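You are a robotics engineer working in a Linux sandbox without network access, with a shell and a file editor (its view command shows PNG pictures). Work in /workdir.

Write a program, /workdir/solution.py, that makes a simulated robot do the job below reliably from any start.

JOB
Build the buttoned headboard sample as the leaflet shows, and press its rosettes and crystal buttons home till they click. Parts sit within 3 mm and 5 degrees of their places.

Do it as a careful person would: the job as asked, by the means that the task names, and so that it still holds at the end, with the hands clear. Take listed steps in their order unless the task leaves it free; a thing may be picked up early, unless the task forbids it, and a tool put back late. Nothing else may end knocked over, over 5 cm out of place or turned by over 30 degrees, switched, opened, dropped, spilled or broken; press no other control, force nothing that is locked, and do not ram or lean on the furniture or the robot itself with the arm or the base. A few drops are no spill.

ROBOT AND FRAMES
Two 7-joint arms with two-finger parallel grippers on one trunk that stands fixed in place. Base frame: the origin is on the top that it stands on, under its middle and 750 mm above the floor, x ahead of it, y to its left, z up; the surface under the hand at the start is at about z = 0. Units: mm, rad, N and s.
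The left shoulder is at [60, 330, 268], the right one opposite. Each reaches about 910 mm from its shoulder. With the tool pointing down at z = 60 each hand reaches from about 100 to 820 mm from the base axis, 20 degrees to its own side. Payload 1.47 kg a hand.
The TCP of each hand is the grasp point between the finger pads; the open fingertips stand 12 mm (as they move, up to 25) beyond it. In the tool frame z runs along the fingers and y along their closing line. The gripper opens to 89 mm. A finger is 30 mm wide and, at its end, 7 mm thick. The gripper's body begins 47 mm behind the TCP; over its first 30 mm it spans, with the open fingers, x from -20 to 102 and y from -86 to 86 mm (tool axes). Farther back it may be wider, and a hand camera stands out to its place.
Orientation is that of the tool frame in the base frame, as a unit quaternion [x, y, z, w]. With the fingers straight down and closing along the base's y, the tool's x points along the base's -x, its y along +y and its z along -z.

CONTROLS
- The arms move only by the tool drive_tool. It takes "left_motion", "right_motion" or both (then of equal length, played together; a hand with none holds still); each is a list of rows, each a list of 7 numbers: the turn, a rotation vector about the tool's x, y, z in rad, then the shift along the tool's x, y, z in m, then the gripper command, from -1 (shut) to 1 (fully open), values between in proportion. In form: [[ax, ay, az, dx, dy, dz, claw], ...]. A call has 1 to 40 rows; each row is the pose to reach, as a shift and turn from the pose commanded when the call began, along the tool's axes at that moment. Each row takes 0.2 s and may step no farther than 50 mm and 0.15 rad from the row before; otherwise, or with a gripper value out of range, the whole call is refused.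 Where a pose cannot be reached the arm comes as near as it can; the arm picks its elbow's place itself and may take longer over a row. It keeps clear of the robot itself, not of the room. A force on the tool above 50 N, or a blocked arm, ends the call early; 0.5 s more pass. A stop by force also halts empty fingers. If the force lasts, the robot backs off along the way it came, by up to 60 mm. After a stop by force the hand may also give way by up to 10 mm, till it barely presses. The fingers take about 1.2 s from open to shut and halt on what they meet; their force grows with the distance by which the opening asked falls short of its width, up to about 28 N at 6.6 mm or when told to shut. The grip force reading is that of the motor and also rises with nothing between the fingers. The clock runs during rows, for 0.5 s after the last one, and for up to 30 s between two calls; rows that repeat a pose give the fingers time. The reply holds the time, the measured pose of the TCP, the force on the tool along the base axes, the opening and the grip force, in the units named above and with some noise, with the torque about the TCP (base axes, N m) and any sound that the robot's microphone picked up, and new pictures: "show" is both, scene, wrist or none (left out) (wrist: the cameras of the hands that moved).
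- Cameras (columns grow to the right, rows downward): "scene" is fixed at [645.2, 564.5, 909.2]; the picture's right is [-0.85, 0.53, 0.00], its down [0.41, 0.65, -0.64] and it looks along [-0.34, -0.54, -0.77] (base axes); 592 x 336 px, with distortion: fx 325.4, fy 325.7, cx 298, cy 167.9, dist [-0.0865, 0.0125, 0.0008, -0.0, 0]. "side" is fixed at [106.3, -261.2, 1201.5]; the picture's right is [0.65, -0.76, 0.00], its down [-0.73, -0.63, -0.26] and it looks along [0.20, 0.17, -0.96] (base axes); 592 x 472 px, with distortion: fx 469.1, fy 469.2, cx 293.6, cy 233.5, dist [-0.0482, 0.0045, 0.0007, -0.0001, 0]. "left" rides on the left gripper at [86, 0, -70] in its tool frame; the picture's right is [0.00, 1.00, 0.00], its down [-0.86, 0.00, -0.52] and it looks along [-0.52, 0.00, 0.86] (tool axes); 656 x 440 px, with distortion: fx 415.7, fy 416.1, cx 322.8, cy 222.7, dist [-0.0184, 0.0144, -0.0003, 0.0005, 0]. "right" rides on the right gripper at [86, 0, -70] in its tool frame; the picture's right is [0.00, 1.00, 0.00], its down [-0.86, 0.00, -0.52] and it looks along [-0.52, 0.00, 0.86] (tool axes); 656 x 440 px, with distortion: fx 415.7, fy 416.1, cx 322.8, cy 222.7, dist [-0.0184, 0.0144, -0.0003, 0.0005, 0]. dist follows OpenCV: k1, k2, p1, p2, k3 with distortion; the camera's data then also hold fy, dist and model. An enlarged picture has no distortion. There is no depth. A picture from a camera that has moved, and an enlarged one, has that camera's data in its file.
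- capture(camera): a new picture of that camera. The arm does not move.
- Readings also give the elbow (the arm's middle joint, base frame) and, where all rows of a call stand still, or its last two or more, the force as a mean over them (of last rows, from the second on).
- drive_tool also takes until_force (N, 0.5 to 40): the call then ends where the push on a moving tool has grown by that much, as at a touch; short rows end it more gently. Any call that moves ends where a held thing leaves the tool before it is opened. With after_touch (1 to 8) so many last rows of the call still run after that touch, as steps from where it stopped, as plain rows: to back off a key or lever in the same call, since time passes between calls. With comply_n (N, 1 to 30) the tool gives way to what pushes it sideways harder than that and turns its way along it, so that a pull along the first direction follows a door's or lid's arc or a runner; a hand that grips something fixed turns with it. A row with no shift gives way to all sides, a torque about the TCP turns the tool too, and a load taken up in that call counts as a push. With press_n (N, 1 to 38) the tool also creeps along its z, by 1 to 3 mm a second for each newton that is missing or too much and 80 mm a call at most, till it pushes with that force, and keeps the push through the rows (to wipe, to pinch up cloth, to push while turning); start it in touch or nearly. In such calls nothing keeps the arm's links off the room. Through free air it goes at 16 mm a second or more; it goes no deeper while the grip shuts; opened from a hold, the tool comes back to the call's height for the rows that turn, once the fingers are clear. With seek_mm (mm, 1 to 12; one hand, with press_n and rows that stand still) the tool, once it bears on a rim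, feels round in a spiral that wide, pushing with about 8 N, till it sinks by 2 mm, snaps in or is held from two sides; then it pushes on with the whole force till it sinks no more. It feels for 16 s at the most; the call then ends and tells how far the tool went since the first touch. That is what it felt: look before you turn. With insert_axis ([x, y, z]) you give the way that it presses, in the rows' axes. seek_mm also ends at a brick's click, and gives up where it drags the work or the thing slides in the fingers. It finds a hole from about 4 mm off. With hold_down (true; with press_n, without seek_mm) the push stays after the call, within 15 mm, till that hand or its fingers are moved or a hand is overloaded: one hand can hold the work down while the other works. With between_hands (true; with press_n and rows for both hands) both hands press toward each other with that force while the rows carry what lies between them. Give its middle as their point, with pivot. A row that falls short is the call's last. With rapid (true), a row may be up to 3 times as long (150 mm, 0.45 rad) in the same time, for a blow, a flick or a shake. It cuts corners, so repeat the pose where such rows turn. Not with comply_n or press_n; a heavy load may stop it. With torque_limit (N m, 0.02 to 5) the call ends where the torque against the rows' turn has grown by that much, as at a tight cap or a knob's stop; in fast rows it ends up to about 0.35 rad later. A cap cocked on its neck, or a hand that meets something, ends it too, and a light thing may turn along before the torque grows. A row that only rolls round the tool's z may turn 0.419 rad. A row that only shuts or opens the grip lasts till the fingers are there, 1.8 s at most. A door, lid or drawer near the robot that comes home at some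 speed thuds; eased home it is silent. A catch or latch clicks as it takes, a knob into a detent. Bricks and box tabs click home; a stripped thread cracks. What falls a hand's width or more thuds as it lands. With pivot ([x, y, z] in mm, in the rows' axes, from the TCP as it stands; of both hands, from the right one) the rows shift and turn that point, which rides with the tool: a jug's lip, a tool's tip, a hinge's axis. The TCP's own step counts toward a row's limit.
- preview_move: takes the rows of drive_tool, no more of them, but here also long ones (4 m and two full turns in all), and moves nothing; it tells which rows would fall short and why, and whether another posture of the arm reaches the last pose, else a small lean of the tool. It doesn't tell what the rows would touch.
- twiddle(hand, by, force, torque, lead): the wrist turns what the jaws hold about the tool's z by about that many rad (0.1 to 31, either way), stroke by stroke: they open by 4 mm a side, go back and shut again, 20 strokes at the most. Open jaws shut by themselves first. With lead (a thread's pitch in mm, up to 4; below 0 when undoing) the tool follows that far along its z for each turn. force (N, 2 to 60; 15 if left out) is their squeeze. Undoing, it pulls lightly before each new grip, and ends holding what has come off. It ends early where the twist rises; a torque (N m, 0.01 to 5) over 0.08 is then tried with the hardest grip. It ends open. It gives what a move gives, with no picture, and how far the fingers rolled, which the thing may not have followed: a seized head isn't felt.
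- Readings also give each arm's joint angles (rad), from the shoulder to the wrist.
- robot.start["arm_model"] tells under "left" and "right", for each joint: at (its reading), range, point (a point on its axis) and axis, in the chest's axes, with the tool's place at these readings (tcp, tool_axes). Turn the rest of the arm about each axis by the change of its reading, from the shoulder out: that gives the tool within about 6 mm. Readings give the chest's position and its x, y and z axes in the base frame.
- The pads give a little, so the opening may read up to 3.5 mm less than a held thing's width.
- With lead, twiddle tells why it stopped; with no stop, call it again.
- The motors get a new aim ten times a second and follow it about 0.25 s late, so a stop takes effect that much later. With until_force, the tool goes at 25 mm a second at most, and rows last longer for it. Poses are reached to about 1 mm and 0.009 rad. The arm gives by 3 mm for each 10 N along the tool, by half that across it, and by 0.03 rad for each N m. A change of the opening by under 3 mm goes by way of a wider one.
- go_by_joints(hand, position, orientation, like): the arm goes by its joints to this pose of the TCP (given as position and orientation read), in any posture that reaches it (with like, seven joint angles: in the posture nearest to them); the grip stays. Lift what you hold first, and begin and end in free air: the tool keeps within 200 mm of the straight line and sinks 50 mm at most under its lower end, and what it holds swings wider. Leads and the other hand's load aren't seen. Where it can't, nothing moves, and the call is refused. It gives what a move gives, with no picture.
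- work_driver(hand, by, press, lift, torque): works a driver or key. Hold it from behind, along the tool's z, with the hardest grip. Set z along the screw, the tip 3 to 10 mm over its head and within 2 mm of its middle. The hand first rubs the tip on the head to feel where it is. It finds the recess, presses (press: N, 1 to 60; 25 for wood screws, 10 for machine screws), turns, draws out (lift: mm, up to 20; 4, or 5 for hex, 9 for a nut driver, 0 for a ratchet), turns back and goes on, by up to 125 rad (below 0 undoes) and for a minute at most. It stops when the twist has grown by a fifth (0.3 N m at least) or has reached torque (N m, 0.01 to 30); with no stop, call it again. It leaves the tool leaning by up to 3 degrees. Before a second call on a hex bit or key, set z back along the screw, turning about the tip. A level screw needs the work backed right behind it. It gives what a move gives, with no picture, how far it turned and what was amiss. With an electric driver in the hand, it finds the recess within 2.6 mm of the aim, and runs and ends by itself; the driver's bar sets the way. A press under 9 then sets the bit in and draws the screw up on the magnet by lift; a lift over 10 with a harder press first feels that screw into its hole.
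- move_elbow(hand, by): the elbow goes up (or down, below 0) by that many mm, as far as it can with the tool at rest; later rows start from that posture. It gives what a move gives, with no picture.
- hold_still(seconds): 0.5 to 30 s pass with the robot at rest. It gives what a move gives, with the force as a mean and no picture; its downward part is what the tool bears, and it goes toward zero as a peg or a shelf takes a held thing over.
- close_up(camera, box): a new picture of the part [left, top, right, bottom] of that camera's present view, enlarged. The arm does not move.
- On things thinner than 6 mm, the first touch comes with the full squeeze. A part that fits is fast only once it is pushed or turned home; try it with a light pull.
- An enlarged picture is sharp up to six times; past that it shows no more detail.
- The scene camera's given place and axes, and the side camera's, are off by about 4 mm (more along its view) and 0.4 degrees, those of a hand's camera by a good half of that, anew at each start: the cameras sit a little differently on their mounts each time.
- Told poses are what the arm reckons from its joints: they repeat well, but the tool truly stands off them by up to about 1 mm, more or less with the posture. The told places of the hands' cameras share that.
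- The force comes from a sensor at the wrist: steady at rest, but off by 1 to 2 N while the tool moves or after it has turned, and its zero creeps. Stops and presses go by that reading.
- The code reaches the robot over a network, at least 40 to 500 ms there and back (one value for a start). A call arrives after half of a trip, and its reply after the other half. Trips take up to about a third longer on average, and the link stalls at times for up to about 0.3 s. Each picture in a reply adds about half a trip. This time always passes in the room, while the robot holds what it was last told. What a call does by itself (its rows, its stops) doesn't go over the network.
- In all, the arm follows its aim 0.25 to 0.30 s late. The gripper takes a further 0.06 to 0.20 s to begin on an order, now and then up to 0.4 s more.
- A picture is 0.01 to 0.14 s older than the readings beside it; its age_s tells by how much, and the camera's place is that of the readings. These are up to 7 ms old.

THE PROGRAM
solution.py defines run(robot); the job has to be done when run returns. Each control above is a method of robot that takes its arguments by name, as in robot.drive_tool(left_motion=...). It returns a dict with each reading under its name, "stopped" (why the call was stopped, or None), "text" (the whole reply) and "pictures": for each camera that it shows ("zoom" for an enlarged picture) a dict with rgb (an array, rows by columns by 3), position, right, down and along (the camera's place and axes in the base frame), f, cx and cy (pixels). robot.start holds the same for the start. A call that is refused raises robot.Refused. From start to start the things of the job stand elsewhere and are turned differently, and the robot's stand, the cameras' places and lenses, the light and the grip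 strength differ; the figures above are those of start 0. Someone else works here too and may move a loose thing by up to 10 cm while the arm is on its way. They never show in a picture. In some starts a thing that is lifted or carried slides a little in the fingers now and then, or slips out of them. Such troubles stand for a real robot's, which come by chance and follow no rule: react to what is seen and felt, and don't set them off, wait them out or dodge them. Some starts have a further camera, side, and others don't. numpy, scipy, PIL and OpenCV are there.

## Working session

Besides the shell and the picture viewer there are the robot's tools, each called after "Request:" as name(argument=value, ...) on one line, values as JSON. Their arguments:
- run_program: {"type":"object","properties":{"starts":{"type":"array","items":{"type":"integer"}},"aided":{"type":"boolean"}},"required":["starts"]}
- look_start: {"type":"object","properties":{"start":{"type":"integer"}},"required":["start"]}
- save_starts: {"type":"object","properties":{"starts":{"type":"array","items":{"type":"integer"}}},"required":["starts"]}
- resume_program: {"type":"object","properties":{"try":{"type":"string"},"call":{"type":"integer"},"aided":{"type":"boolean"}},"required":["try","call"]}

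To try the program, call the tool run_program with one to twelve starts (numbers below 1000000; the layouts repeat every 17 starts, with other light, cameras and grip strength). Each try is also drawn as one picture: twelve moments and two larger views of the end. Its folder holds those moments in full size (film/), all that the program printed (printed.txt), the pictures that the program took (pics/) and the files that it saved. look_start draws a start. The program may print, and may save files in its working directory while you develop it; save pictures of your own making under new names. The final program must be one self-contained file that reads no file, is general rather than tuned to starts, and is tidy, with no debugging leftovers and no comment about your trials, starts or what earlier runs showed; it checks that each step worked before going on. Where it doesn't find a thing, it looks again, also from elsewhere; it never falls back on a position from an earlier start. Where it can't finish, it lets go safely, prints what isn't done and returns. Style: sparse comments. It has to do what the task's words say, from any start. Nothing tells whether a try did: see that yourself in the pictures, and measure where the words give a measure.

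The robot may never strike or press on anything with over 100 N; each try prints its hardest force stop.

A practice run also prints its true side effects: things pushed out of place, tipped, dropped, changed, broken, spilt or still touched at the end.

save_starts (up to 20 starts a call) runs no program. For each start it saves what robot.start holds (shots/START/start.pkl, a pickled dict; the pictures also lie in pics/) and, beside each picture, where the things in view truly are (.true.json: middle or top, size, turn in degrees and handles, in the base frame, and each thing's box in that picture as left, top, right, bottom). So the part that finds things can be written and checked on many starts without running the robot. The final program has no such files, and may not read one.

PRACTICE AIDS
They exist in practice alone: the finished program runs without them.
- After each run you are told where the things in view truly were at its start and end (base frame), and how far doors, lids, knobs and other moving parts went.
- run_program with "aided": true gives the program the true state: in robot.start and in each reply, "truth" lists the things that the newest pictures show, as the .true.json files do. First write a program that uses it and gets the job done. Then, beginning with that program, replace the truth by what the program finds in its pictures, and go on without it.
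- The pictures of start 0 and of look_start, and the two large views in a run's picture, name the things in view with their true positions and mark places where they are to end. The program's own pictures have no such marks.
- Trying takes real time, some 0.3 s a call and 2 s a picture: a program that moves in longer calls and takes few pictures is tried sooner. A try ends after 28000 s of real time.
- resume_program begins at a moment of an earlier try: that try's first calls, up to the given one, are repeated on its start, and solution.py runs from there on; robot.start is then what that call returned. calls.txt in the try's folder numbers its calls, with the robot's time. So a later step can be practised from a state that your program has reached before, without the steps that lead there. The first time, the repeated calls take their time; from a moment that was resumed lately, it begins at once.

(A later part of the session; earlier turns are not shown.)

```bash
cd /workdir; cat dev/src/f_*.py dev/src/g_*.py dev/src/h_*.py
```

```text
# ---------------------------------------------------------------- finding things

CELL = 3.0
WALNUT, BEECH = ((0.075, -0.005), (0.36, 0.26)), ((0.14, 0.17), (0.36, 0.45))
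TINTS = {'teal pad': ((-0.3, -0.05), (-0.75, -0.1)), 'pink pad': ((0.17, -0.08), (0.5, -0.12)), 'stile': WALNUT, 'rail': WALNUT,
         'rosette': BEECH, 'holder': BEECH, 'board': ((0.08, 0.2), (0.24, 0.42))}


def ramp(x, low, high):
    return np.clip((x - low) / (high - low), 0, 1)


def likeness(view, kind):
    """Per pixel, how much it looks like that kind: by its tint (from glared to deep), or for a crystal by its facets."""
    if kind not in view.layers:
        light, tint = map(np.float32, view.tones)
        colour = np.linalg.norm(tint, axis=2)
        if kind == 'button':
            facets = np.sqrt(np.abs(cv2.cornerMinEigenVal(light, 9)))
            layer = ramp(facets, 0.012, 0.045) * ramp(cv2.blur(colour, (5, 5)), 0.3, 0.15)
        else:
            pale, deep = np.float32(TINTS[kind])
            depth = np.clip((tint - pale) @ (deep - pale) / ((deep - pale) ** 2).sum(), 0, 1)
            off = np.linalg.norm(tint - pale - depth[..., None] * (deep - pale), axis=2)
            layer = ramp(off / (0.03 + 0.25 * colour), 1.3, 0.8)
        if kind == 'rosette':
            hue = cv2.blur(np.arctan2(tint[..., 0], tint[..., 1]), (3, 3))
            layer *= ramp(hue, 0.51, 0.6) * ramp(hue, 0.94, 0.8)
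        view.layers[kind] = np.uint8(255 * layer)
    return view.layers[kind]


def unexplained(view, known):
    """Where the picture shows neither the fingers nor a thing already found."""
    mask = view.clear.copy()
    for part in known:
        for solid in part.shape.solids:
            solid = apply(part.T, solid)
            if apply(inv(view.T), solid)[:, 2].max() > 50:
                cv2.fillConvexPoly(mask, np.round(view.hull(solid)).astype(np.int32), 0)
    return mask


def plan_view(views, masks, kind, grid, heights):
    """How well the pictures agree that something of this kind fills the column between the heights, cell by cell."""
    total, weight = np.zeros(grid.shape[:2]), np.full(grid.shape[:2], 0.02)
    for view, mask in zip(views, masks):
        away = np.linalg.norm(grid - view.T[:3, 3], axis=2)
        at = [view.pix(grid + (0, 0, z)) for z in heights]
        w = np.min([sample(mask, uv) for uv in at], 0) * (away < 700) * (300 / np.maximum(away, 200)) ** 2
        total += w * np.min([sample(likeness(view, kind), uv) for uv in at], 0)
        weight += w
    return np.float32(total / weight)


def template(kind, yaw):
    """Weights that favour the part's footprint and penalise the band around it."""
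    length, width = SHAPES[kind].size[:2]
    n = int(np.hypot(length, width) / 2 / CELL) + 6
    x, y = np.mgrid[-n:n + 1, -n:n + 1] * CELL
    if kind in ROUND:
        r = np.hypot(x, y) - length / 2
        zones = (r < -4, (r > 5) & (r < 13))
    else:
        u, v = np.abs(x * np.cos(yaw) + y * np.sin(yaw)) - length / 2, np.abs(y * np.cos(yaw) - x * np.sin(yaw)) - width / 2
        zones = ((u < -2) & (v < -2), (u < 0) * v * (v > 0) * (v < 13), (v < 0) * u * (u > 0) * (u < 17))
    return np.float32(zones[0] / zones[0].sum() - sum(zone / zone.sum() for zone in zones[1:]) * 0.7 / (len(zones) - 1))


def peaks(score, least, most):
    tops = np.argwhere((score >= cv2.dilate(score, np.ones((9, 9)))) & (score > least))
    return sorted(map(tuple, tops), key=lambda at: -score[at])[:most]


def best_views(views, masks, part, most=3):
    """The pictures that show most of the part, from near and from above, each with its mask."""
    points = apply(part.T, face(part.kind))
    rays = [view.T[:3, 3] - part.middle for view in views]
    worth = [max(0, sample(mask, view.pix(points)).mean() - 0.4) ** 2 * ray[2] / (ray @ ray)
             for view, mask, ray in zip(views, masks, rays)]
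    return [(views[i], masks[i]) for i in np.argsort(worth)[::-1][:most] if worth[i] > max(worth) / 5 > 0]


@lru_cache(None)
def face(kind):
    length, width, height = SHAPES[kind].size
    if kind in ROUND:
        return turned((3, height - 3), (8, height - 4))
    return box(np.linspace(-0.48, 0.48, 25) * length, np.linspace(-0.3, 0.3, 4) * width, (0.6 * height,))


def resemblance(view, mask, part, least=0.6):
    """How far the part's face looks as it should, and stops where it should."""
    def alike(points, least):
        uv = view.pix(apply(part.T, points))
        shown = sample(mask, uv)
        return (shown * sample(likeness(view, part.kind), uv)).sum() / max(shown.sum(), least * len(uv))

    length, _, height = part.shape.size
    ends = [box(end * (length / 2 + np.arange(22, 41, 6)), (-8, 0, 8), (height / 2,)) for end in (-1, 1)]
    return alike(face(part.kind), least) ** 2 * (1 - 0.5 * max(alike(end, 1) for end in ends) * (part.kind not in ROUND))


def confirm(views, masks, guess, known):
    """Fits a guess to each good picture in turn; gives the best fit, scored by the best two."""
    span = (7, 7, 0, 0, 0, 0 if guess.kind in ROUND else 0.05)
    fits = []
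    for view, mask in best_views(views, masks, guess):
        D, share, _ = fit([view], [guess], span, known)
        part = Part(guess.kind, D @ guess.T)
        part.score = share * resemblance(view, mask, part)
        fits.append(part)
    if not fits:
        return Part(guess.kind, guess.T)
    best = max(fits, key=lambda part: part.score - 0.08 * fits.index(part))
    scores = sorted(part.score for part in fits)[-2:]
    return Part(guess.kind, best.T, guess.score * (np.mean(scores) + scores[-1]) / 2 * (0.85 if len(fits) == 1 else 1))


def guesses(views, masks, kind, low, high, floors, most):
    """Places between the corners where the pictures' colours suggest this kind, standing at one of the heights."""
    x, y = np.mgrid[low[0]:high[0]:CELL, low[1]:high[1]:CELL]
    grid, top = np.dstack([x, y, 0 * x]), SHAPES[kind].size[2]
    score, best = np.zeros(x.shape, np.float32), np.zeros(x.shape + (2,))
    for z in floors:
        seen = plan_view(views, masks, kind, grid, (z + 45,) if kind == 'button' else (z + 0.2 * top, z + 0.9 * top))
        for yaw in np.radians(np.arange(-90, 90, 180 if kind in ROUND else 3)):
            match = cv2.filter2D(seen, -1, template(kind, yaw), borderType=cv2.BORDER_CONSTANT) * (0.95 if z else 1)
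            best[match > score], score = (z, yaw), np.maximum(match, score)
    return [Part(kind, flat(x[at], y[at], *best[at]), score[at]) for at in peaks(score, 0.15, most)]


def find(views, wanted, known, low, high):
    """The wanted things (kinds, with repeats) that stand on the table between the corners, apart from those known."""
    hiding = [part for part in known if 'button' not in wanted or part.kind == 'button' or part.shape.size[2] > 50]
    masks = [unexplained(view, hiding) for view in views]
    rough = [guess for kind in set(wanted) for guess in
             guesses(views, masks, kind, low, high, (-26, 0, 6) if kind == 'button' else (0,), 2 * len(wanted) + 6)]
    found, wanted = [], list(wanted)
    rated = [(confirm(views, masks, guess, known), guess, 0) for guess in rough if guess.score > 0.3]
    while rated:
        rated.sort(key=lambda entry: entry[0].score)
        part, guess, rated_at = rated.pop()
        if part.score < 0.1 or part.kind not in wanted:
            continue
        if rated_at < len(found):
            rated.append((confirm(views, masks, guess, known + found), guess, len(found)))
        else:
            found.append(part)
            masks = [mask & unexplained(view, [part]) for view, mask in zip(views, masks)]
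    return found


def lookalikes(kind, things):
    return [thing for thing in things if thing.kind == kind or thing.shape.size[2] > 50 or kind in TINTS and TINTS.get(thing.kind) == TINTS[kind]]


def suspects(views, kind, known, low, high):
    """Where a part that has fallen may lie, on the table or on other things."""
    masks = [unexplained(view, lookalikes(kind, known)) for view in views]
    return guesses(views, masks, kind, low, high, (-30, -15, 0, 12) if kind == 'button' else (0, 18, 36), 12)


def match_colour(views, part, others, span, frame):
    """Moves a bar or pad, by up to `span` in `frame`, till it covers most of its own colour."""
    fields = [np.float32((likeness(view, part.kind) / 255 - 0.45) * (unexplained(view, lookalikes(part.kind, others)) > 0))[::2, ::2]
              for view in views]

    def moved(x):
        return frame @ twist(x * span) @ inv(frame) @ part.T

    def loss(x):
        points, total = apply(moved(x), part.shape.points), 0.0
        for view, field in zip(views, fields):
            mask = cv2.fillConvexPoly(np.zeros(field.shape, np.uint8), np.int32(view.hull(points) * 8), 1, shift=4)
            total -= field[mask > 0].sum()
        return total

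    best = differential_evolution(loss, [(-1, 1)] * 6, popsize=7, maxiter=60, tol=0.002, x0=np.zeros(6), seed=0, polish=False)
    return Part(part.kind, moved(best.x))


def any_long_pose(views, guess, others):
    """How a bar or pad near the guess lies, flat or aslant."""
    part = match_colour(views, guess, others, (50, 25, 30, 0.9, 0.4, 0.25), pose(guess.middle, guess.T[:3, :3]))
    fits, frame = [], pose(part.middle, part.T[:3, :3])
    for roll in (0, -0.25, 0.25):
        start = Part(part.kind, frame @ twist([0, 0, 0, roll, 0, 0]) @ inv(frame) @ part.T)
        D, share, _ = fit(views, [start], (5, 3, 4, 0.15, 0.03, 0.02), others, frame)
        fits.append(Part(part.kind, D @ start.T, share))
    part = max(fits, key=lambda part: part.score)
    trace('   long', [round(float(p.score), 2) for p in fits], [round(float(resemblance(view, view.clear, part, 0.3)), 2) for view in views])  #dbg
    part.score *= np.median([resemblance(view, view.clear, part, 0.3) for view in views]) ** 0.5
    return part


def find_leaflet(views, board):
    """The leaflet leans on its stand behind the board."""
    fits = []
    for x, y in product((145, 170), (-45, 0, 45)):
        leaflet = Part('leaflet', pose(board.T[:3, 3] + (x, y, 0), ry(PI / 6)))
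        facing = [view for view in views if apply(inv(view.T), leaflet.T[:3, 3])[2] > 100]
        D, share, _ = fit(facing, [leaflet], (14, 25, 0, 0, 0, 0.09), frame=pose(leaflet.T[:3, 3]))
        fits.append(Part('leaflet', D @ leaflet.T, share))
    best = max(fits, key=lambda leaflet: leaflet.score)
    return best if best.score > 0.4 else Part('leaflet', pose(board.T[:3, 3] + (145, 0, 0), ry(PI / 6)))


def unblocked(camera, spots):
    """Which spots none of the robot's columns hides from the camera."""
    rays, shown = spots[:, :2] - camera[:2, 3], np.ones(len(spots), bool)
    for column in ROBOT[:3]:
        to = column.T[:2, 3] - camera[:2, 3]
        nearest = np.clip(rays @ to / (rays ** 2).sum(1), 0, 1)[:, None] * rays
        shown &= np.linalg.norm(nearest - to, axis=1) > np.minimum(68, np.linalg.norm(rays - to, axis=1) - 1)
    return shown


def in_sight(camera, spots):
    """Which spots a hand's camera would see well from this pose, past its shut fingers."""
    d = apply(inv(camera), spots)
    u, v = np.abs(d[:, 0]) / np.maximum(d[:, 2], 1), d[:, 1] / np.maximum(d[:, 2], 1)
    return (u < 0.7) & (np.abs(v) < 0.46) & ((u > 0.2) | (v < 0.06)) & (np.linalg.norm(d, axis=1) < 580) & unblocked(camera, spots)


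# ---------------------------------------------------------------- arms

UPPER_ARM, FOREARM, WRIST = np.array([52.5, 0, 293.0]), np.array([-77.5, 0, 342.5]), np.array([-76.0, 0, 246.8])
FLANGE = np.diag([-1.0, -1.0, 1.0])


class Arm:
    """Kinematics of one arm, and the choice among the postures that reach a pose."""

    def __init__(self, model, chest):
        self.shoulder = np.array(model['point'][0]) + np.round(chest)
        self.low, self.high = np.array(model['range']).T
        up = np.sign(model['axis'][0][2])
        self.sign = np.array([up, 1, up, 1, up, 1, up])

    def joints_at(self, q):
        """Elbow, wrist and the tool's axes and place for joint angles q."""
        q = (q * self.sign).T
        upper = rz(q[0]) @ ry(q[1]) @ rz(q[2])
        fore = upper @ ry(q[3])
        hand = fore @ rz(q[4]) @ ry(q[5])
        elbow = self.shoulder + upper @ UPPER_ARM
        wrist = elbow + fore @ FOREARM
        return elbow, wrist, hand @ rz(q[6]) @ FLANGE, wrist + hand @ WRIST

    def postures(self, T):
        q7 = np.radians(np.arange(-171, 172, 3.0))
        hand = T[:3, :3] @ FLANGE @ rz(-q7)
        wrist = T[:3, 3] - self.shoulder - hand @ WRIST
        a, b = np.linalg.norm(UPPER_ARM), np.linalg.norm(FOREARM)
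        bend = ((wrist ** 2).sum(1) - a * a - b * b) / (2 * a * b)
        q4 = np.arccos(np.clip(bend, -1, 1)) + np.arctan2(*UPPER_ARM[::2]) - np.arctan2(*FOREARM[::2])
        in_fore = ry(-q4) @ UPPER_ARM + FOREARM
        in_hand = np.einsum('nji,nj->ni', hand, wrist)
        ok = np.tile((np.abs(bend) < 0.985) & (np.abs(in_hand[:, 1]) < np.abs(in_fore[:, 0])), 2)
        if not ok.any():
            return np.zeros((0, 7))
        q5 = np.arcsin(np.clip(-in_hand[:, 1] / in_fore[:, 0], -1, 1))
        q5 = np.r_[q5, wrap(PI - q5)][ok]
        q4, q7, hand, in_fore, in_hand = (np.concatenate([v, v])[ok] for v in (q4, q7, hand, in_fore, in_hand))
        q6 = wrap(np.arctan2(np.cos(q5) * in_fore[:, 0], in_fore[:, 2]) - np.arctan2(in_hand[:, 0], in_hand[:, 2]))
        upper = hand @ ry(-q6) @ rz(-q5) @ ry(-q4)
        k = np.where(upper[:, 2, 0] < 0, 1.0, -1.0)
        q1, q3 = np.arctan2(k * upper[:, 1, 2], k * upper[:, 0, 2]), np.arctan2(k * upper[:, 2, 1], -k * upper[:, 2, 0])
        q = np.stack([q1, k * np.arccos(np.clip(upper[:, 2, 2], -1, 1)), q3, q4, q5, q6, q7], 1) * self.sign
        return q[((q > self.low + 0.05) & (q < self.high - 0.05)).all(1)]

    def strain(self, q):
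        elbow, wrist, _, _ = self.joints_at(q)
        e, w = (elbow - self.shoulder).T, (wrist - self.shoulder).T
        sideways = (e[0] * w[1] - e[1] * w[0]) / np.maximum(np.hypot(w[0], w[1]), 1)
        near_end = np.maximum(0, 0.35 - np.minimum(q - self.low, self.high - q))
        return ((sideways / 130) ** 2 + 15 * (near_end ** 2).sum(1) + 0.15 * q[:, 2] ** 2 + 0.8 * (np.abs(q[:, 4]) > 1.5)
                + 20 * np.maximum(0, 0.95 - q[:, 3]) ** 2 + 20 * np.maximum(0, 0.3 - np.abs(q[:, 5])) ** 2
                + np.maximum(0, 100 - e[2]) / 20 + 3 * np.maximum(0, -0.8 - q[:, 1]))

    def best_posture(self, T, then=None, like=None):
        """The easiest posture at T and its strain; from it the tool can go straight to `then`, and the wrist lies as in `like`."""
        first = self.postures(T) if np.linalg.norm(T[:3, 3] - self.shoulder) < 900 else np.zeros((0, 7))
        if like is not None:
            first = first[(np.abs(first[:, 4] - like[4]) < 1.4) & (first[:, 5] * like[5] > 0)]
        last = self.postures(then) if then is not None and len(first) else first
        if not len(last):
            return None, np.inf
        steps = np.linalg.norm(first[:, None] - last[None], axis=2)
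        strain = (self.strain(first) + self.strain(last)[steps.argmin(1)]) / 2 + 8 * np.maximum(0, steps.min(1) - 0.9)
        return first[strain.argmin()], strain.min()


# ---------------------------------------------------------------- choosing grasps

TRAVEL_HEIGHT = 160.0
BITES = {'stile': (15, 8.5), 'rail': (15, 8.5), 'rosette': (14, 9), 'pink pad': (15,), 'teal pad': (15,), 'button': (5.5,)}


@dataclass
class Plan:
    """How a hand takes a part and where it puts it; `grip` is the part's pose in the tool's axes."""
    hand: object
    part: Part
    grip: np.ndarray
    opening: float
    goal: np.ndarray
    pick_posture: np.ndarray
    put_posture: np.ndarray
    cost: float


def clear_of_robot(T):
    """The pose, moved up and away from the nearest of the robot's columns till the hand has room to swing."""
    column = min(ROBOT[:3], key=lambda part: apart(part.T, T)).T
    for _ in range(8):
        if apart(column, T) > 300 or COLUMNS.hand_gap(T, 44) > 16:
            break
        T = pose((*10 * (T - column)[:2, 3] / apart(column, T), 6)) @ T
    return T


def way_out(T):
    """From a grasp: up, back along the fingers, and on to the height of travel."""
    lifted = raised(T, 30)
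    backed = lifted @ pose((0, 0, -50))
    return [T, lifted, backed, clear_of_robot(raised(backed, max(0, TRAVEL_HEIGHT - backed[2, 3])))]


def grips(part):
    """Ways to hold the part, as (awkwardness, its pose in the tool's axes), the plainest first."""
    _, width, height = part.shape.size
    across = np.arctan2(part.T[2, 1], part.T[2, 0])
    spins = across + np.arange(24) * PI / 12 if part.kind in ROUND else (0, PI)
    shifts = (0,) if part.kind == 'rosette' else (0, -7, 7) if part.kind == 'button' else (0, -15, 15, -30, 30, -45, 45)
    tilts = (0, -0.15, 0.15, -0.3, 0.3, -0.45, 0.45) + (-0.6, 0.6) * (part.kind == 'button')
    ways = []
    for spin, tilt, shift, bite in product(spins, tilts, shifts, BITES[part.kind]):
        R = downward(spin, tilt)
        if part.kind == 'button':
            tip = np.array([0, 0, BUTTON_HEAD]) + R @ (shift, 0, bite + abs(tilt) * 2)
        else:
            tip = np.array([shift, 0, height - bite + FINGER_HALF * abs(np.sin(tilt))])
        tool = pose(tip - fingertip(width) * R[:, 2], R)
        slant = np.arccos(np.clip(-(part.T @ tool)[2, 2], -1, 1))
        low = apply(part.T @ tool, finger_points(round(width)))[:, 2].min()
        if slant < 1.0 and low > 1.5:
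            awkward = 4 * abs(tilt) + 1.5 * slant + abs(shift) / (12 if part.kind == 'button' else 30)
            ways.append((awkward + (BITES[part.kind][0] - bite) / 6, inv(tool)))
    return sorted(ways, key=lambda way: way[0])


def centred(kind, grip):
    """The grip once the closing fingers have squared the part up between them."""
    middle = Part(kind, grip).middle
    face = grip[1, :3] * ((1, 1, 0) if kind in ROUND else (0, 1, 0))
    turn = Rotation.from_rotvec(np.cross(grip[:3, :3] @ face / np.linalg.norm(face), (0, 1, 0))).as_matrix()
    return pose(middle * (1, 0, 1), turn) @ pose(-middle) @ grip


def cramped(gap):
    return np.inf if gap < 1.2 else 3 * max(0.0, 1 - gap / 9) ** 2


def pick_room(obstacles, part, grip):
    """The cost of the lack of room for this grasp, and the opening to come in with."""
    way, width = way_out(part.T @ inv(grip)), round(part.shape.size[1])
    options = [(cramped(obstacles.hand_gap(way[0], width + more)) + cost, width + more) for more, cost in ((16, 0), (11, 0.3), (6, 1))]
    cost, opening = min(options)
    if np.isfinite(cost):
        steps = [raised(way[0], 15), way[1], way[2], way[3]]
        cost = max(cost, cramped(min(obstacles.hand_gap(T, opening) for T in steps)))
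        cost += cramped(8 + min(obstacles.gap(apply(T @ grip, part.shape.cloud)) for T in steps[1:]))
    return cost, opening


def put_choice(arm, like, obstacles, kind, grip, goals):
    """The cheapest of the goals (cost, pose) for a part held like this: (cost, pose, posture)."""
    best, width = (np.inf, None, None), round(SHAPES[kind].size[1])
    for cost, goal in goals:
        if cost < best[0] - 0.3:
            T = goal @ inv(grip)
            posture, strain = arm.best_posture(way_out(T)[-1], T, like)
            if cost + strain < min(best[0], 6):
                cost += strain + cramped(min(obstacles.hand_gap(step, width + 10) for step in way_out(T)))
                best = min(best, (cost, goal, posture), key=lambda option: option[0])
    return best


def best_plan(hands, part, pick_obstacles, put_obstacles, goals, barred=()):
    """The cheapest way to bring the part to one of the poses that goals(hand, grip) offers, or None."""
    best = None
    for (awkward, grip), hand in product(grips(part), hands):
        limit = best.cost - 0.1 if best else 16
        if awkward > limit:
            break
        T = part.T @ inv(grip)
        failed = [np.linalg.norm(turn_between(T, U)) for other, U in barred if other is hand and apart(T, U) < 25]
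        if min(failed, default=PI) < 0.35:
            continue
        posture, strain = hand.arm.best_posture(way_out(T)[-1], T)
        cost = awkward + strain + hand.reluctance + hand.effort(part.middle) / 2 + 1.2 * len(failed)
        if strain > 6 or cost > limit:
            continue
        room, opening = pick_room(pick_obstacles, part, grip)
        if cost + room < limit:
            more, goal, put_posture = put_choice(hand.arm, posture, put_obstacles, part.kind, grip, goals(hand, grip))
            if cost + room + more < limit:
                best = Plan(hand, part, grip, opening, goal, posture, put_posture, cost + room + more)
    return best


def seat_goals(board, seat):
    """A seat's poses that look alike; those come first in which the camera hangs over the board's inside."""
    def goals(_, grip):
        spins = np.arange(12) * PI / 6 if seat.kind in ROUND else (0, PI)
        poses = [board.T @ seat.T @ flat(0, 0, 0, spin) for spin in spins]
        inward = board.T[:2, 3] - poses[0][:2, 3]
        costs = [abs(0.3 + (T @ inv(grip))[:2, 0] @ inward / 160) * (0.7 if seat.kind in ROUND else 0) for T in poses]
        return sorted(zip(costs, poses), key=lambda goal: goal[0])
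    return goals
```

```bash
cd /workdir; cat dev/src/i_*.py; cat dev/debug.py; cat dev/build.sh dev/ed.py dev/e.sh dev/brief.sh
```

```text
# ---------------------------------------------------------------- moving a hand

class Setback(Exception):
    """A step went otherwise than it should; the job looks again round `place`, if there is one, and tries anew."""

    def __init__(self, text, place=None):
        super().__init__(text)
        self.place = place


class Hand:
    def __init__(self, robot, name):
        self.robot, self.name = robot, name
        self.arm = Arm(robot.start['arm_model'][name], robot.start['chest position'])
        self.side = np.sign(self.arm.shoulder[1])
        self.offset = np.eye(4)
        self.claw, self.load, self.sounds, self.parked, self.reluctance = 1.0, None, [], False, 0.0
        self.read(robot.start)

    def read(self, reply):
        def get(key):
            return np.array(reply[f'{self.name}_{key}'], float)

        self.T = pose(get('position'), Rotation.from_quat(get('orientation')).as_matrix())
        self.joints, self.force, self.opening = get('joint angles'), get('ft_force'), float(get('opening'))
        self.stopped = reply.get('stopped')
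        self.torque = get('ft_torque') * 1000  #dbg
        self.sounds += [sound for sound in ('pop', 'snap') if sound in str(reply.get('heard', ''))]
        if self.load and self.opening < self.load.shape.size[1] - 6:
            kind, self.load = self.load.kind, None
            raise Setback(f'the {kind} slipped out', self.T[:3, 3])

    @property
    def points(self):
        """Points all over the hand and its load, in the tool's axes."""
        load = [apply(self.load.T, self.load.shape.cloud)] if self.load else []
        return np.vstack([finger_points(round(self.opening))[::5], body_points(round(self.opening))] + load)

    def rows(self, poses, step):
        rows, last = [], self.T
        for T in poses:
            shift, turn = T[:3, 3] - last[:3, 3], turn_between(last, T)
            count = int(max(np.linalg.norm(shift) / step, np.linalg.norm(turn) / 0.1)) + 1
            for share in np.arange(1, count + 1) / count:
                row = inv(self.T) @ pose(last[:3, 3] + share * shift, last[:3, :3] @ Rotation.from_rotvec(share * turn).as_matrix())
                rows.append([*Rotation.from_matrix(row[:3, :3]).as_rotvec().tolist(), *(row[:3, 3] / 1000).tolist(), self.claw])
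            last = T
        return rows

    def move(self, *poses, step=30.0, **options):
        """Goes straight from pose to pose; tells whether it was stopped."""
        rows = self.rows(poses, step)
        self.parked = False
        self.read(self.robot.drive_tool(**{f'{self.name}_motion': rows[:40]}, **options))
        if len(rows) > 40 and not self.stopped:
            return self.move(poses[-1], step=step, **options)
        return bool(self.stopped)

    def reaches(self, *poses):
        reply = self.robot.preview_move(**{f'{self.name}_motion': self.rows(poses, 30)[:40]})
        'every row is in reach' in reply['text'] or trace('preview', reply['text'][:300])  #dbg
        return 'every row is in reach' in reply['text']

    def settle(self, T, within=0.5):
        for _ in range(4):
            if apart(self.T, T) < within and np.linalg.norm(turn_between(self.T, T)) < 0.008 * within:
                return
            self.move(pose(self.T[:3, 3] + 0.8 * (T[:3, 3] - self.T[:3, 3]), T[:3, :3]))

    def open_to(self, opening):
        claw = float(np.clip(2 * opening / FULL_OPENING - 1, -1, 1))
        if claw != self.claw:
            self.claw = claw
            self.move(self.T)

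    def look(self):
        picture = self.robot.capture(camera=self.name)['pictures'][self.name]
        return View(picture, self.offset, self.opening)

    def free_way(self, obstacles, start, end):
        """Whether the hand and its load stay clear while the joints turn evenly from one posture to the other."""
        count = int(np.abs(end - start).max() / 0.1) + 3
        _, _, axes, places = self.arm.joints_at(np.linspace(start, end, count))
        if places[:, 2].min() < min(places[0, 2], places[-1, 2]) - 40:
            return False
        for things, margin in ((obstacles, 25), (COLUMNS, 15)):
            gaps = [things.gap(apply(pose(p, R), self.points)) for p, R in zip(places, axes)]
            if min(gaps) < min(gaps[0] - 3, gaps[-1] - 3, margin):
                return False
        return True

    def swing(self, T, posture):
        try:
            reply = self.robot.go_by_joints(hand=self.name, position=T[:3, 3].tolist(), like=posture.tolist(),
                                            orientation=Rotation.from_matrix(T[:3, :3]).as_quat().tolist())
        except self.robot.Refused as refusal:
            self.refusals = getattr(self, 'refusals', 0) + 1; self.refusals < 30 and trace('refused', self.T[:3, 3], self.joints, T[:3, 3], posture)  #dbg
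            return False
        self.parked = False
        self.read(reply)
        return not self.stopped

    def travel(self, obstacles, T, posture):
        """Goes to T by the joints, over a stop on the way if need be; tells whether it got there."""
        if self.free_way(obstacles, self.joints, posture) and self.swing(T, posture):
            return True
        middle = (self.joints + posture) / 2
        _, _, axes, place = (value[0] for value in self.arm.joints_at(middle[None]))
        halfway = [pose((*place[:2] + (ahead, 0), height), axes) for ahead, height in product((0, 90), (240, 320))]
        stops = [(U, self.arm.best_posture(U, like=posture)[0]) for U in halfway] + [stop[1:] for stop in self.lookouts]
        stops = sorted((stop for stop in stops if stop[1] is not None), key=lambda stop: np.abs(stop[1] - middle).sum())
        for U, between in stops[:40]:
            if min(things.gap(apply(U, self.points)) for things in (obstacles, COLUMNS)) < 30:
                continue
            if self.free_way(obstacles, self.joints, between) and self.free_way(obstacles, between, posture):
                trace('via', U[:3, 3])  #dbg
                if self.swing(U, between):
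                    return self.swing(T, posture)
        return False

    def lower(self, floor):
        """Lowers the load till the tool is at this height, giving way to chamfers; stops where it lands on a flat."""
        self.read(self.robot.hold_still(seconds=0.5))
        rest = self.force
        while self.T[2, 3] > floor + 0.7 and self.move(raised(self.T, floor - self.T[2, 3]), step=1.2, until_force=4):
            touch, push = self.T[2, 3], np.zeros(3)
            for _ in range(12):
                give = 0.6 * push[:2] / max(1, np.linalg.norm(push[:2]) / 1.4)
                self.move(*[flat(*give, -0.9) @ self.T] * 3)
                push = self.force - rest
                trace('      step %.1f' % (self.T[2, 3] - floor), self.T[:2, 3], push)  #dbg
                if push[2] > 5.5 or self.T[2, 3] < floor + 0.7:
                    return
                if self.T[2, 3] < touch - 2 and push[2] < 1.5:
                    break
            else:
                return

    def effort(self, p):
        """How hard a place is to work at: far from this arm's shoulder, or near the other's."""
        own, other = (np.linalg.norm(p[:2] - self.arm.shoulder[:2] * (1, side)) for side in (1, -1))
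        return (max(0, own - 580) / 90) ** 2 + (max(0, 290 - other) / 60) ** 2

    def station(self, bearing, distance, turn, height=300.0):
        """A pose given from the shoulder, with angles counted away from the other arm."""
        bearing, turn = self.side * np.radians([bearing, turn])
        return pose((*self.arm.shoulder[:2] + distance * np.array([np.cos(bearing), np.sin(bearing)]), height), downward(bearing + turn))

    @cached_property
    def lookouts(self):
        """Easy places high over the table, as (strain, pose, posture)."""
        poses = [self.station(*place) for place in product(range(-75, 106, 15), (300, 380, 460), range(30, 360, 30))]
        stops = [(*self.arm.best_posture(T), T) for T in poses if T[0, 3] < 520]
        return [(strain, T, posture) for posture, strain, T in stops if strain < 1]




# ---- dev only
import pickle, sys
np.set_printoptions(precision=1, suppress=True, linewidth=200)
_state = {'calls': 0, 'clock': 0}
_fits = []
_out = open('trace.txt', 'w'); _print = print
def print(*a):
    _print(*a, file=_out); _out.flush()
def trace(*a):
    print(f"[{_state['calls']}]", *a)
class _Spy:
    def __init__(s, r): s.r = r; s.start = r.start; s.Refused = r.Refused
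    def __getattr__(s, n):
        def f(**kw):
            o = getattr(s.r, n)(**kw); _state['calls'] += 1; _state['reply'] = o
            if o.get('heard'): trace('HEARD', o['heard'])
            st = o.get('stopped')
            if st and 'seek_mm' not in kw and ('until_force' not in kw or 'as much as was asked' not in st): trace('STOPPED', n, st[:200])
            return o
        return f
_look = Hand.look
def _looked(hand):
    v = _look(hand); v.id = _state['calls']; o = _state['reply']; p = dict(o['pictures'][hand.name])
    p['rgb'] = cv2.imencode('.jpg', p['rgb'][..., ::-1], [cv2.IMWRITE_JPEG_QUALITY, 97, cv2.IMWRITE_JPEG_SAMPLING_FACTOR, cv2.IMWRITE_JPEG_SAMPLING_FACTOR_444])[1]
    _views[v.id] = (hand.name, p, hand.opening, o.get('truth')); _offsets[hand.name] = hand.offset
    return v
_views, _offsets = {}, {}
Hand.look = _looked
_fit = fit
def fit(views, parts, span, others=(), frame=None, search=True):
    out = _fit(views, parts, span, others, frame, search)
    who = sys._getframe(1).f_code.co_name
    if who not in ('confirm', 'find_leaflet', 'calibrate', 'find_board'):
        _fits.append((_state['calls'], who, [v.id for v in views], [(p.kind, p.T.copy()) for p in parts], span, [(p.kind, p.T.copy()) for p in others], frame, out))
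    return out
_run = run
def run(robot):
    import time; t0 = time.process_time()
    try:
        _run(_Spy(robot)); print('cpu %.0f' % (time.process_time() - t0))
    finally:
        pickle.dump((_views, _offsets, _fits), open('log.pkl', 'wb'))
#!/bin/bash
# build.sh [extra files...] : solution.py = src/*.py + extras ; build.sh final : strips #dbg lines
cd /workdir; cat dev/src/*.py > dev/sol.py
if [ "$1" = final ]; then grep -v '#dbg$' dev/sol.py > solution.py; else cat dev/sol.py "$@" > solution.py; fi
echo 'def trace(*a): print(*a)' >> dev/sol.py
import glob
def _p(f): return glob.glob('/workdir/dev/src/'+f.replace('.py','')+'*.py')[0]
def sub(f,a,b):
    f=_p(f); s=open(f).read(); assert s.count(a)==1,(f,a,s.count(a)); open(f,'w').write(s.replace(a,b))
def between(f,a,b,new):
    f=_p(f); s=open(f).read(); i=s.index(a); j=s.index(b,i) if b else len(s); open(f,'w').write(s[:i]+new+s[j:])
PYTHONPATH=/workdir/dev python "$@" && bash /workdir/dev/build.sh dev/debug.py
#!/bin/bash
# brief.sh RUNPREFIX : the unusual lines of each try
for d in $(ls -dv /workdir/runs/$1_start*); do echo "== $(basename $d) seated $(grep -c ' inspect ' $d/trace.txt)"
grep -E -v '^\[[0-9]+\] +(found .*True|survey|calibrated|board|locate|at grasp|in hand|track|inspect|pick|via|HEARD snap|SETBACK|insert .*False|press .*snap)|^cpu' $d/trace.txt | cut -c1-${2:-190} | head -${3:-14}; done
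```

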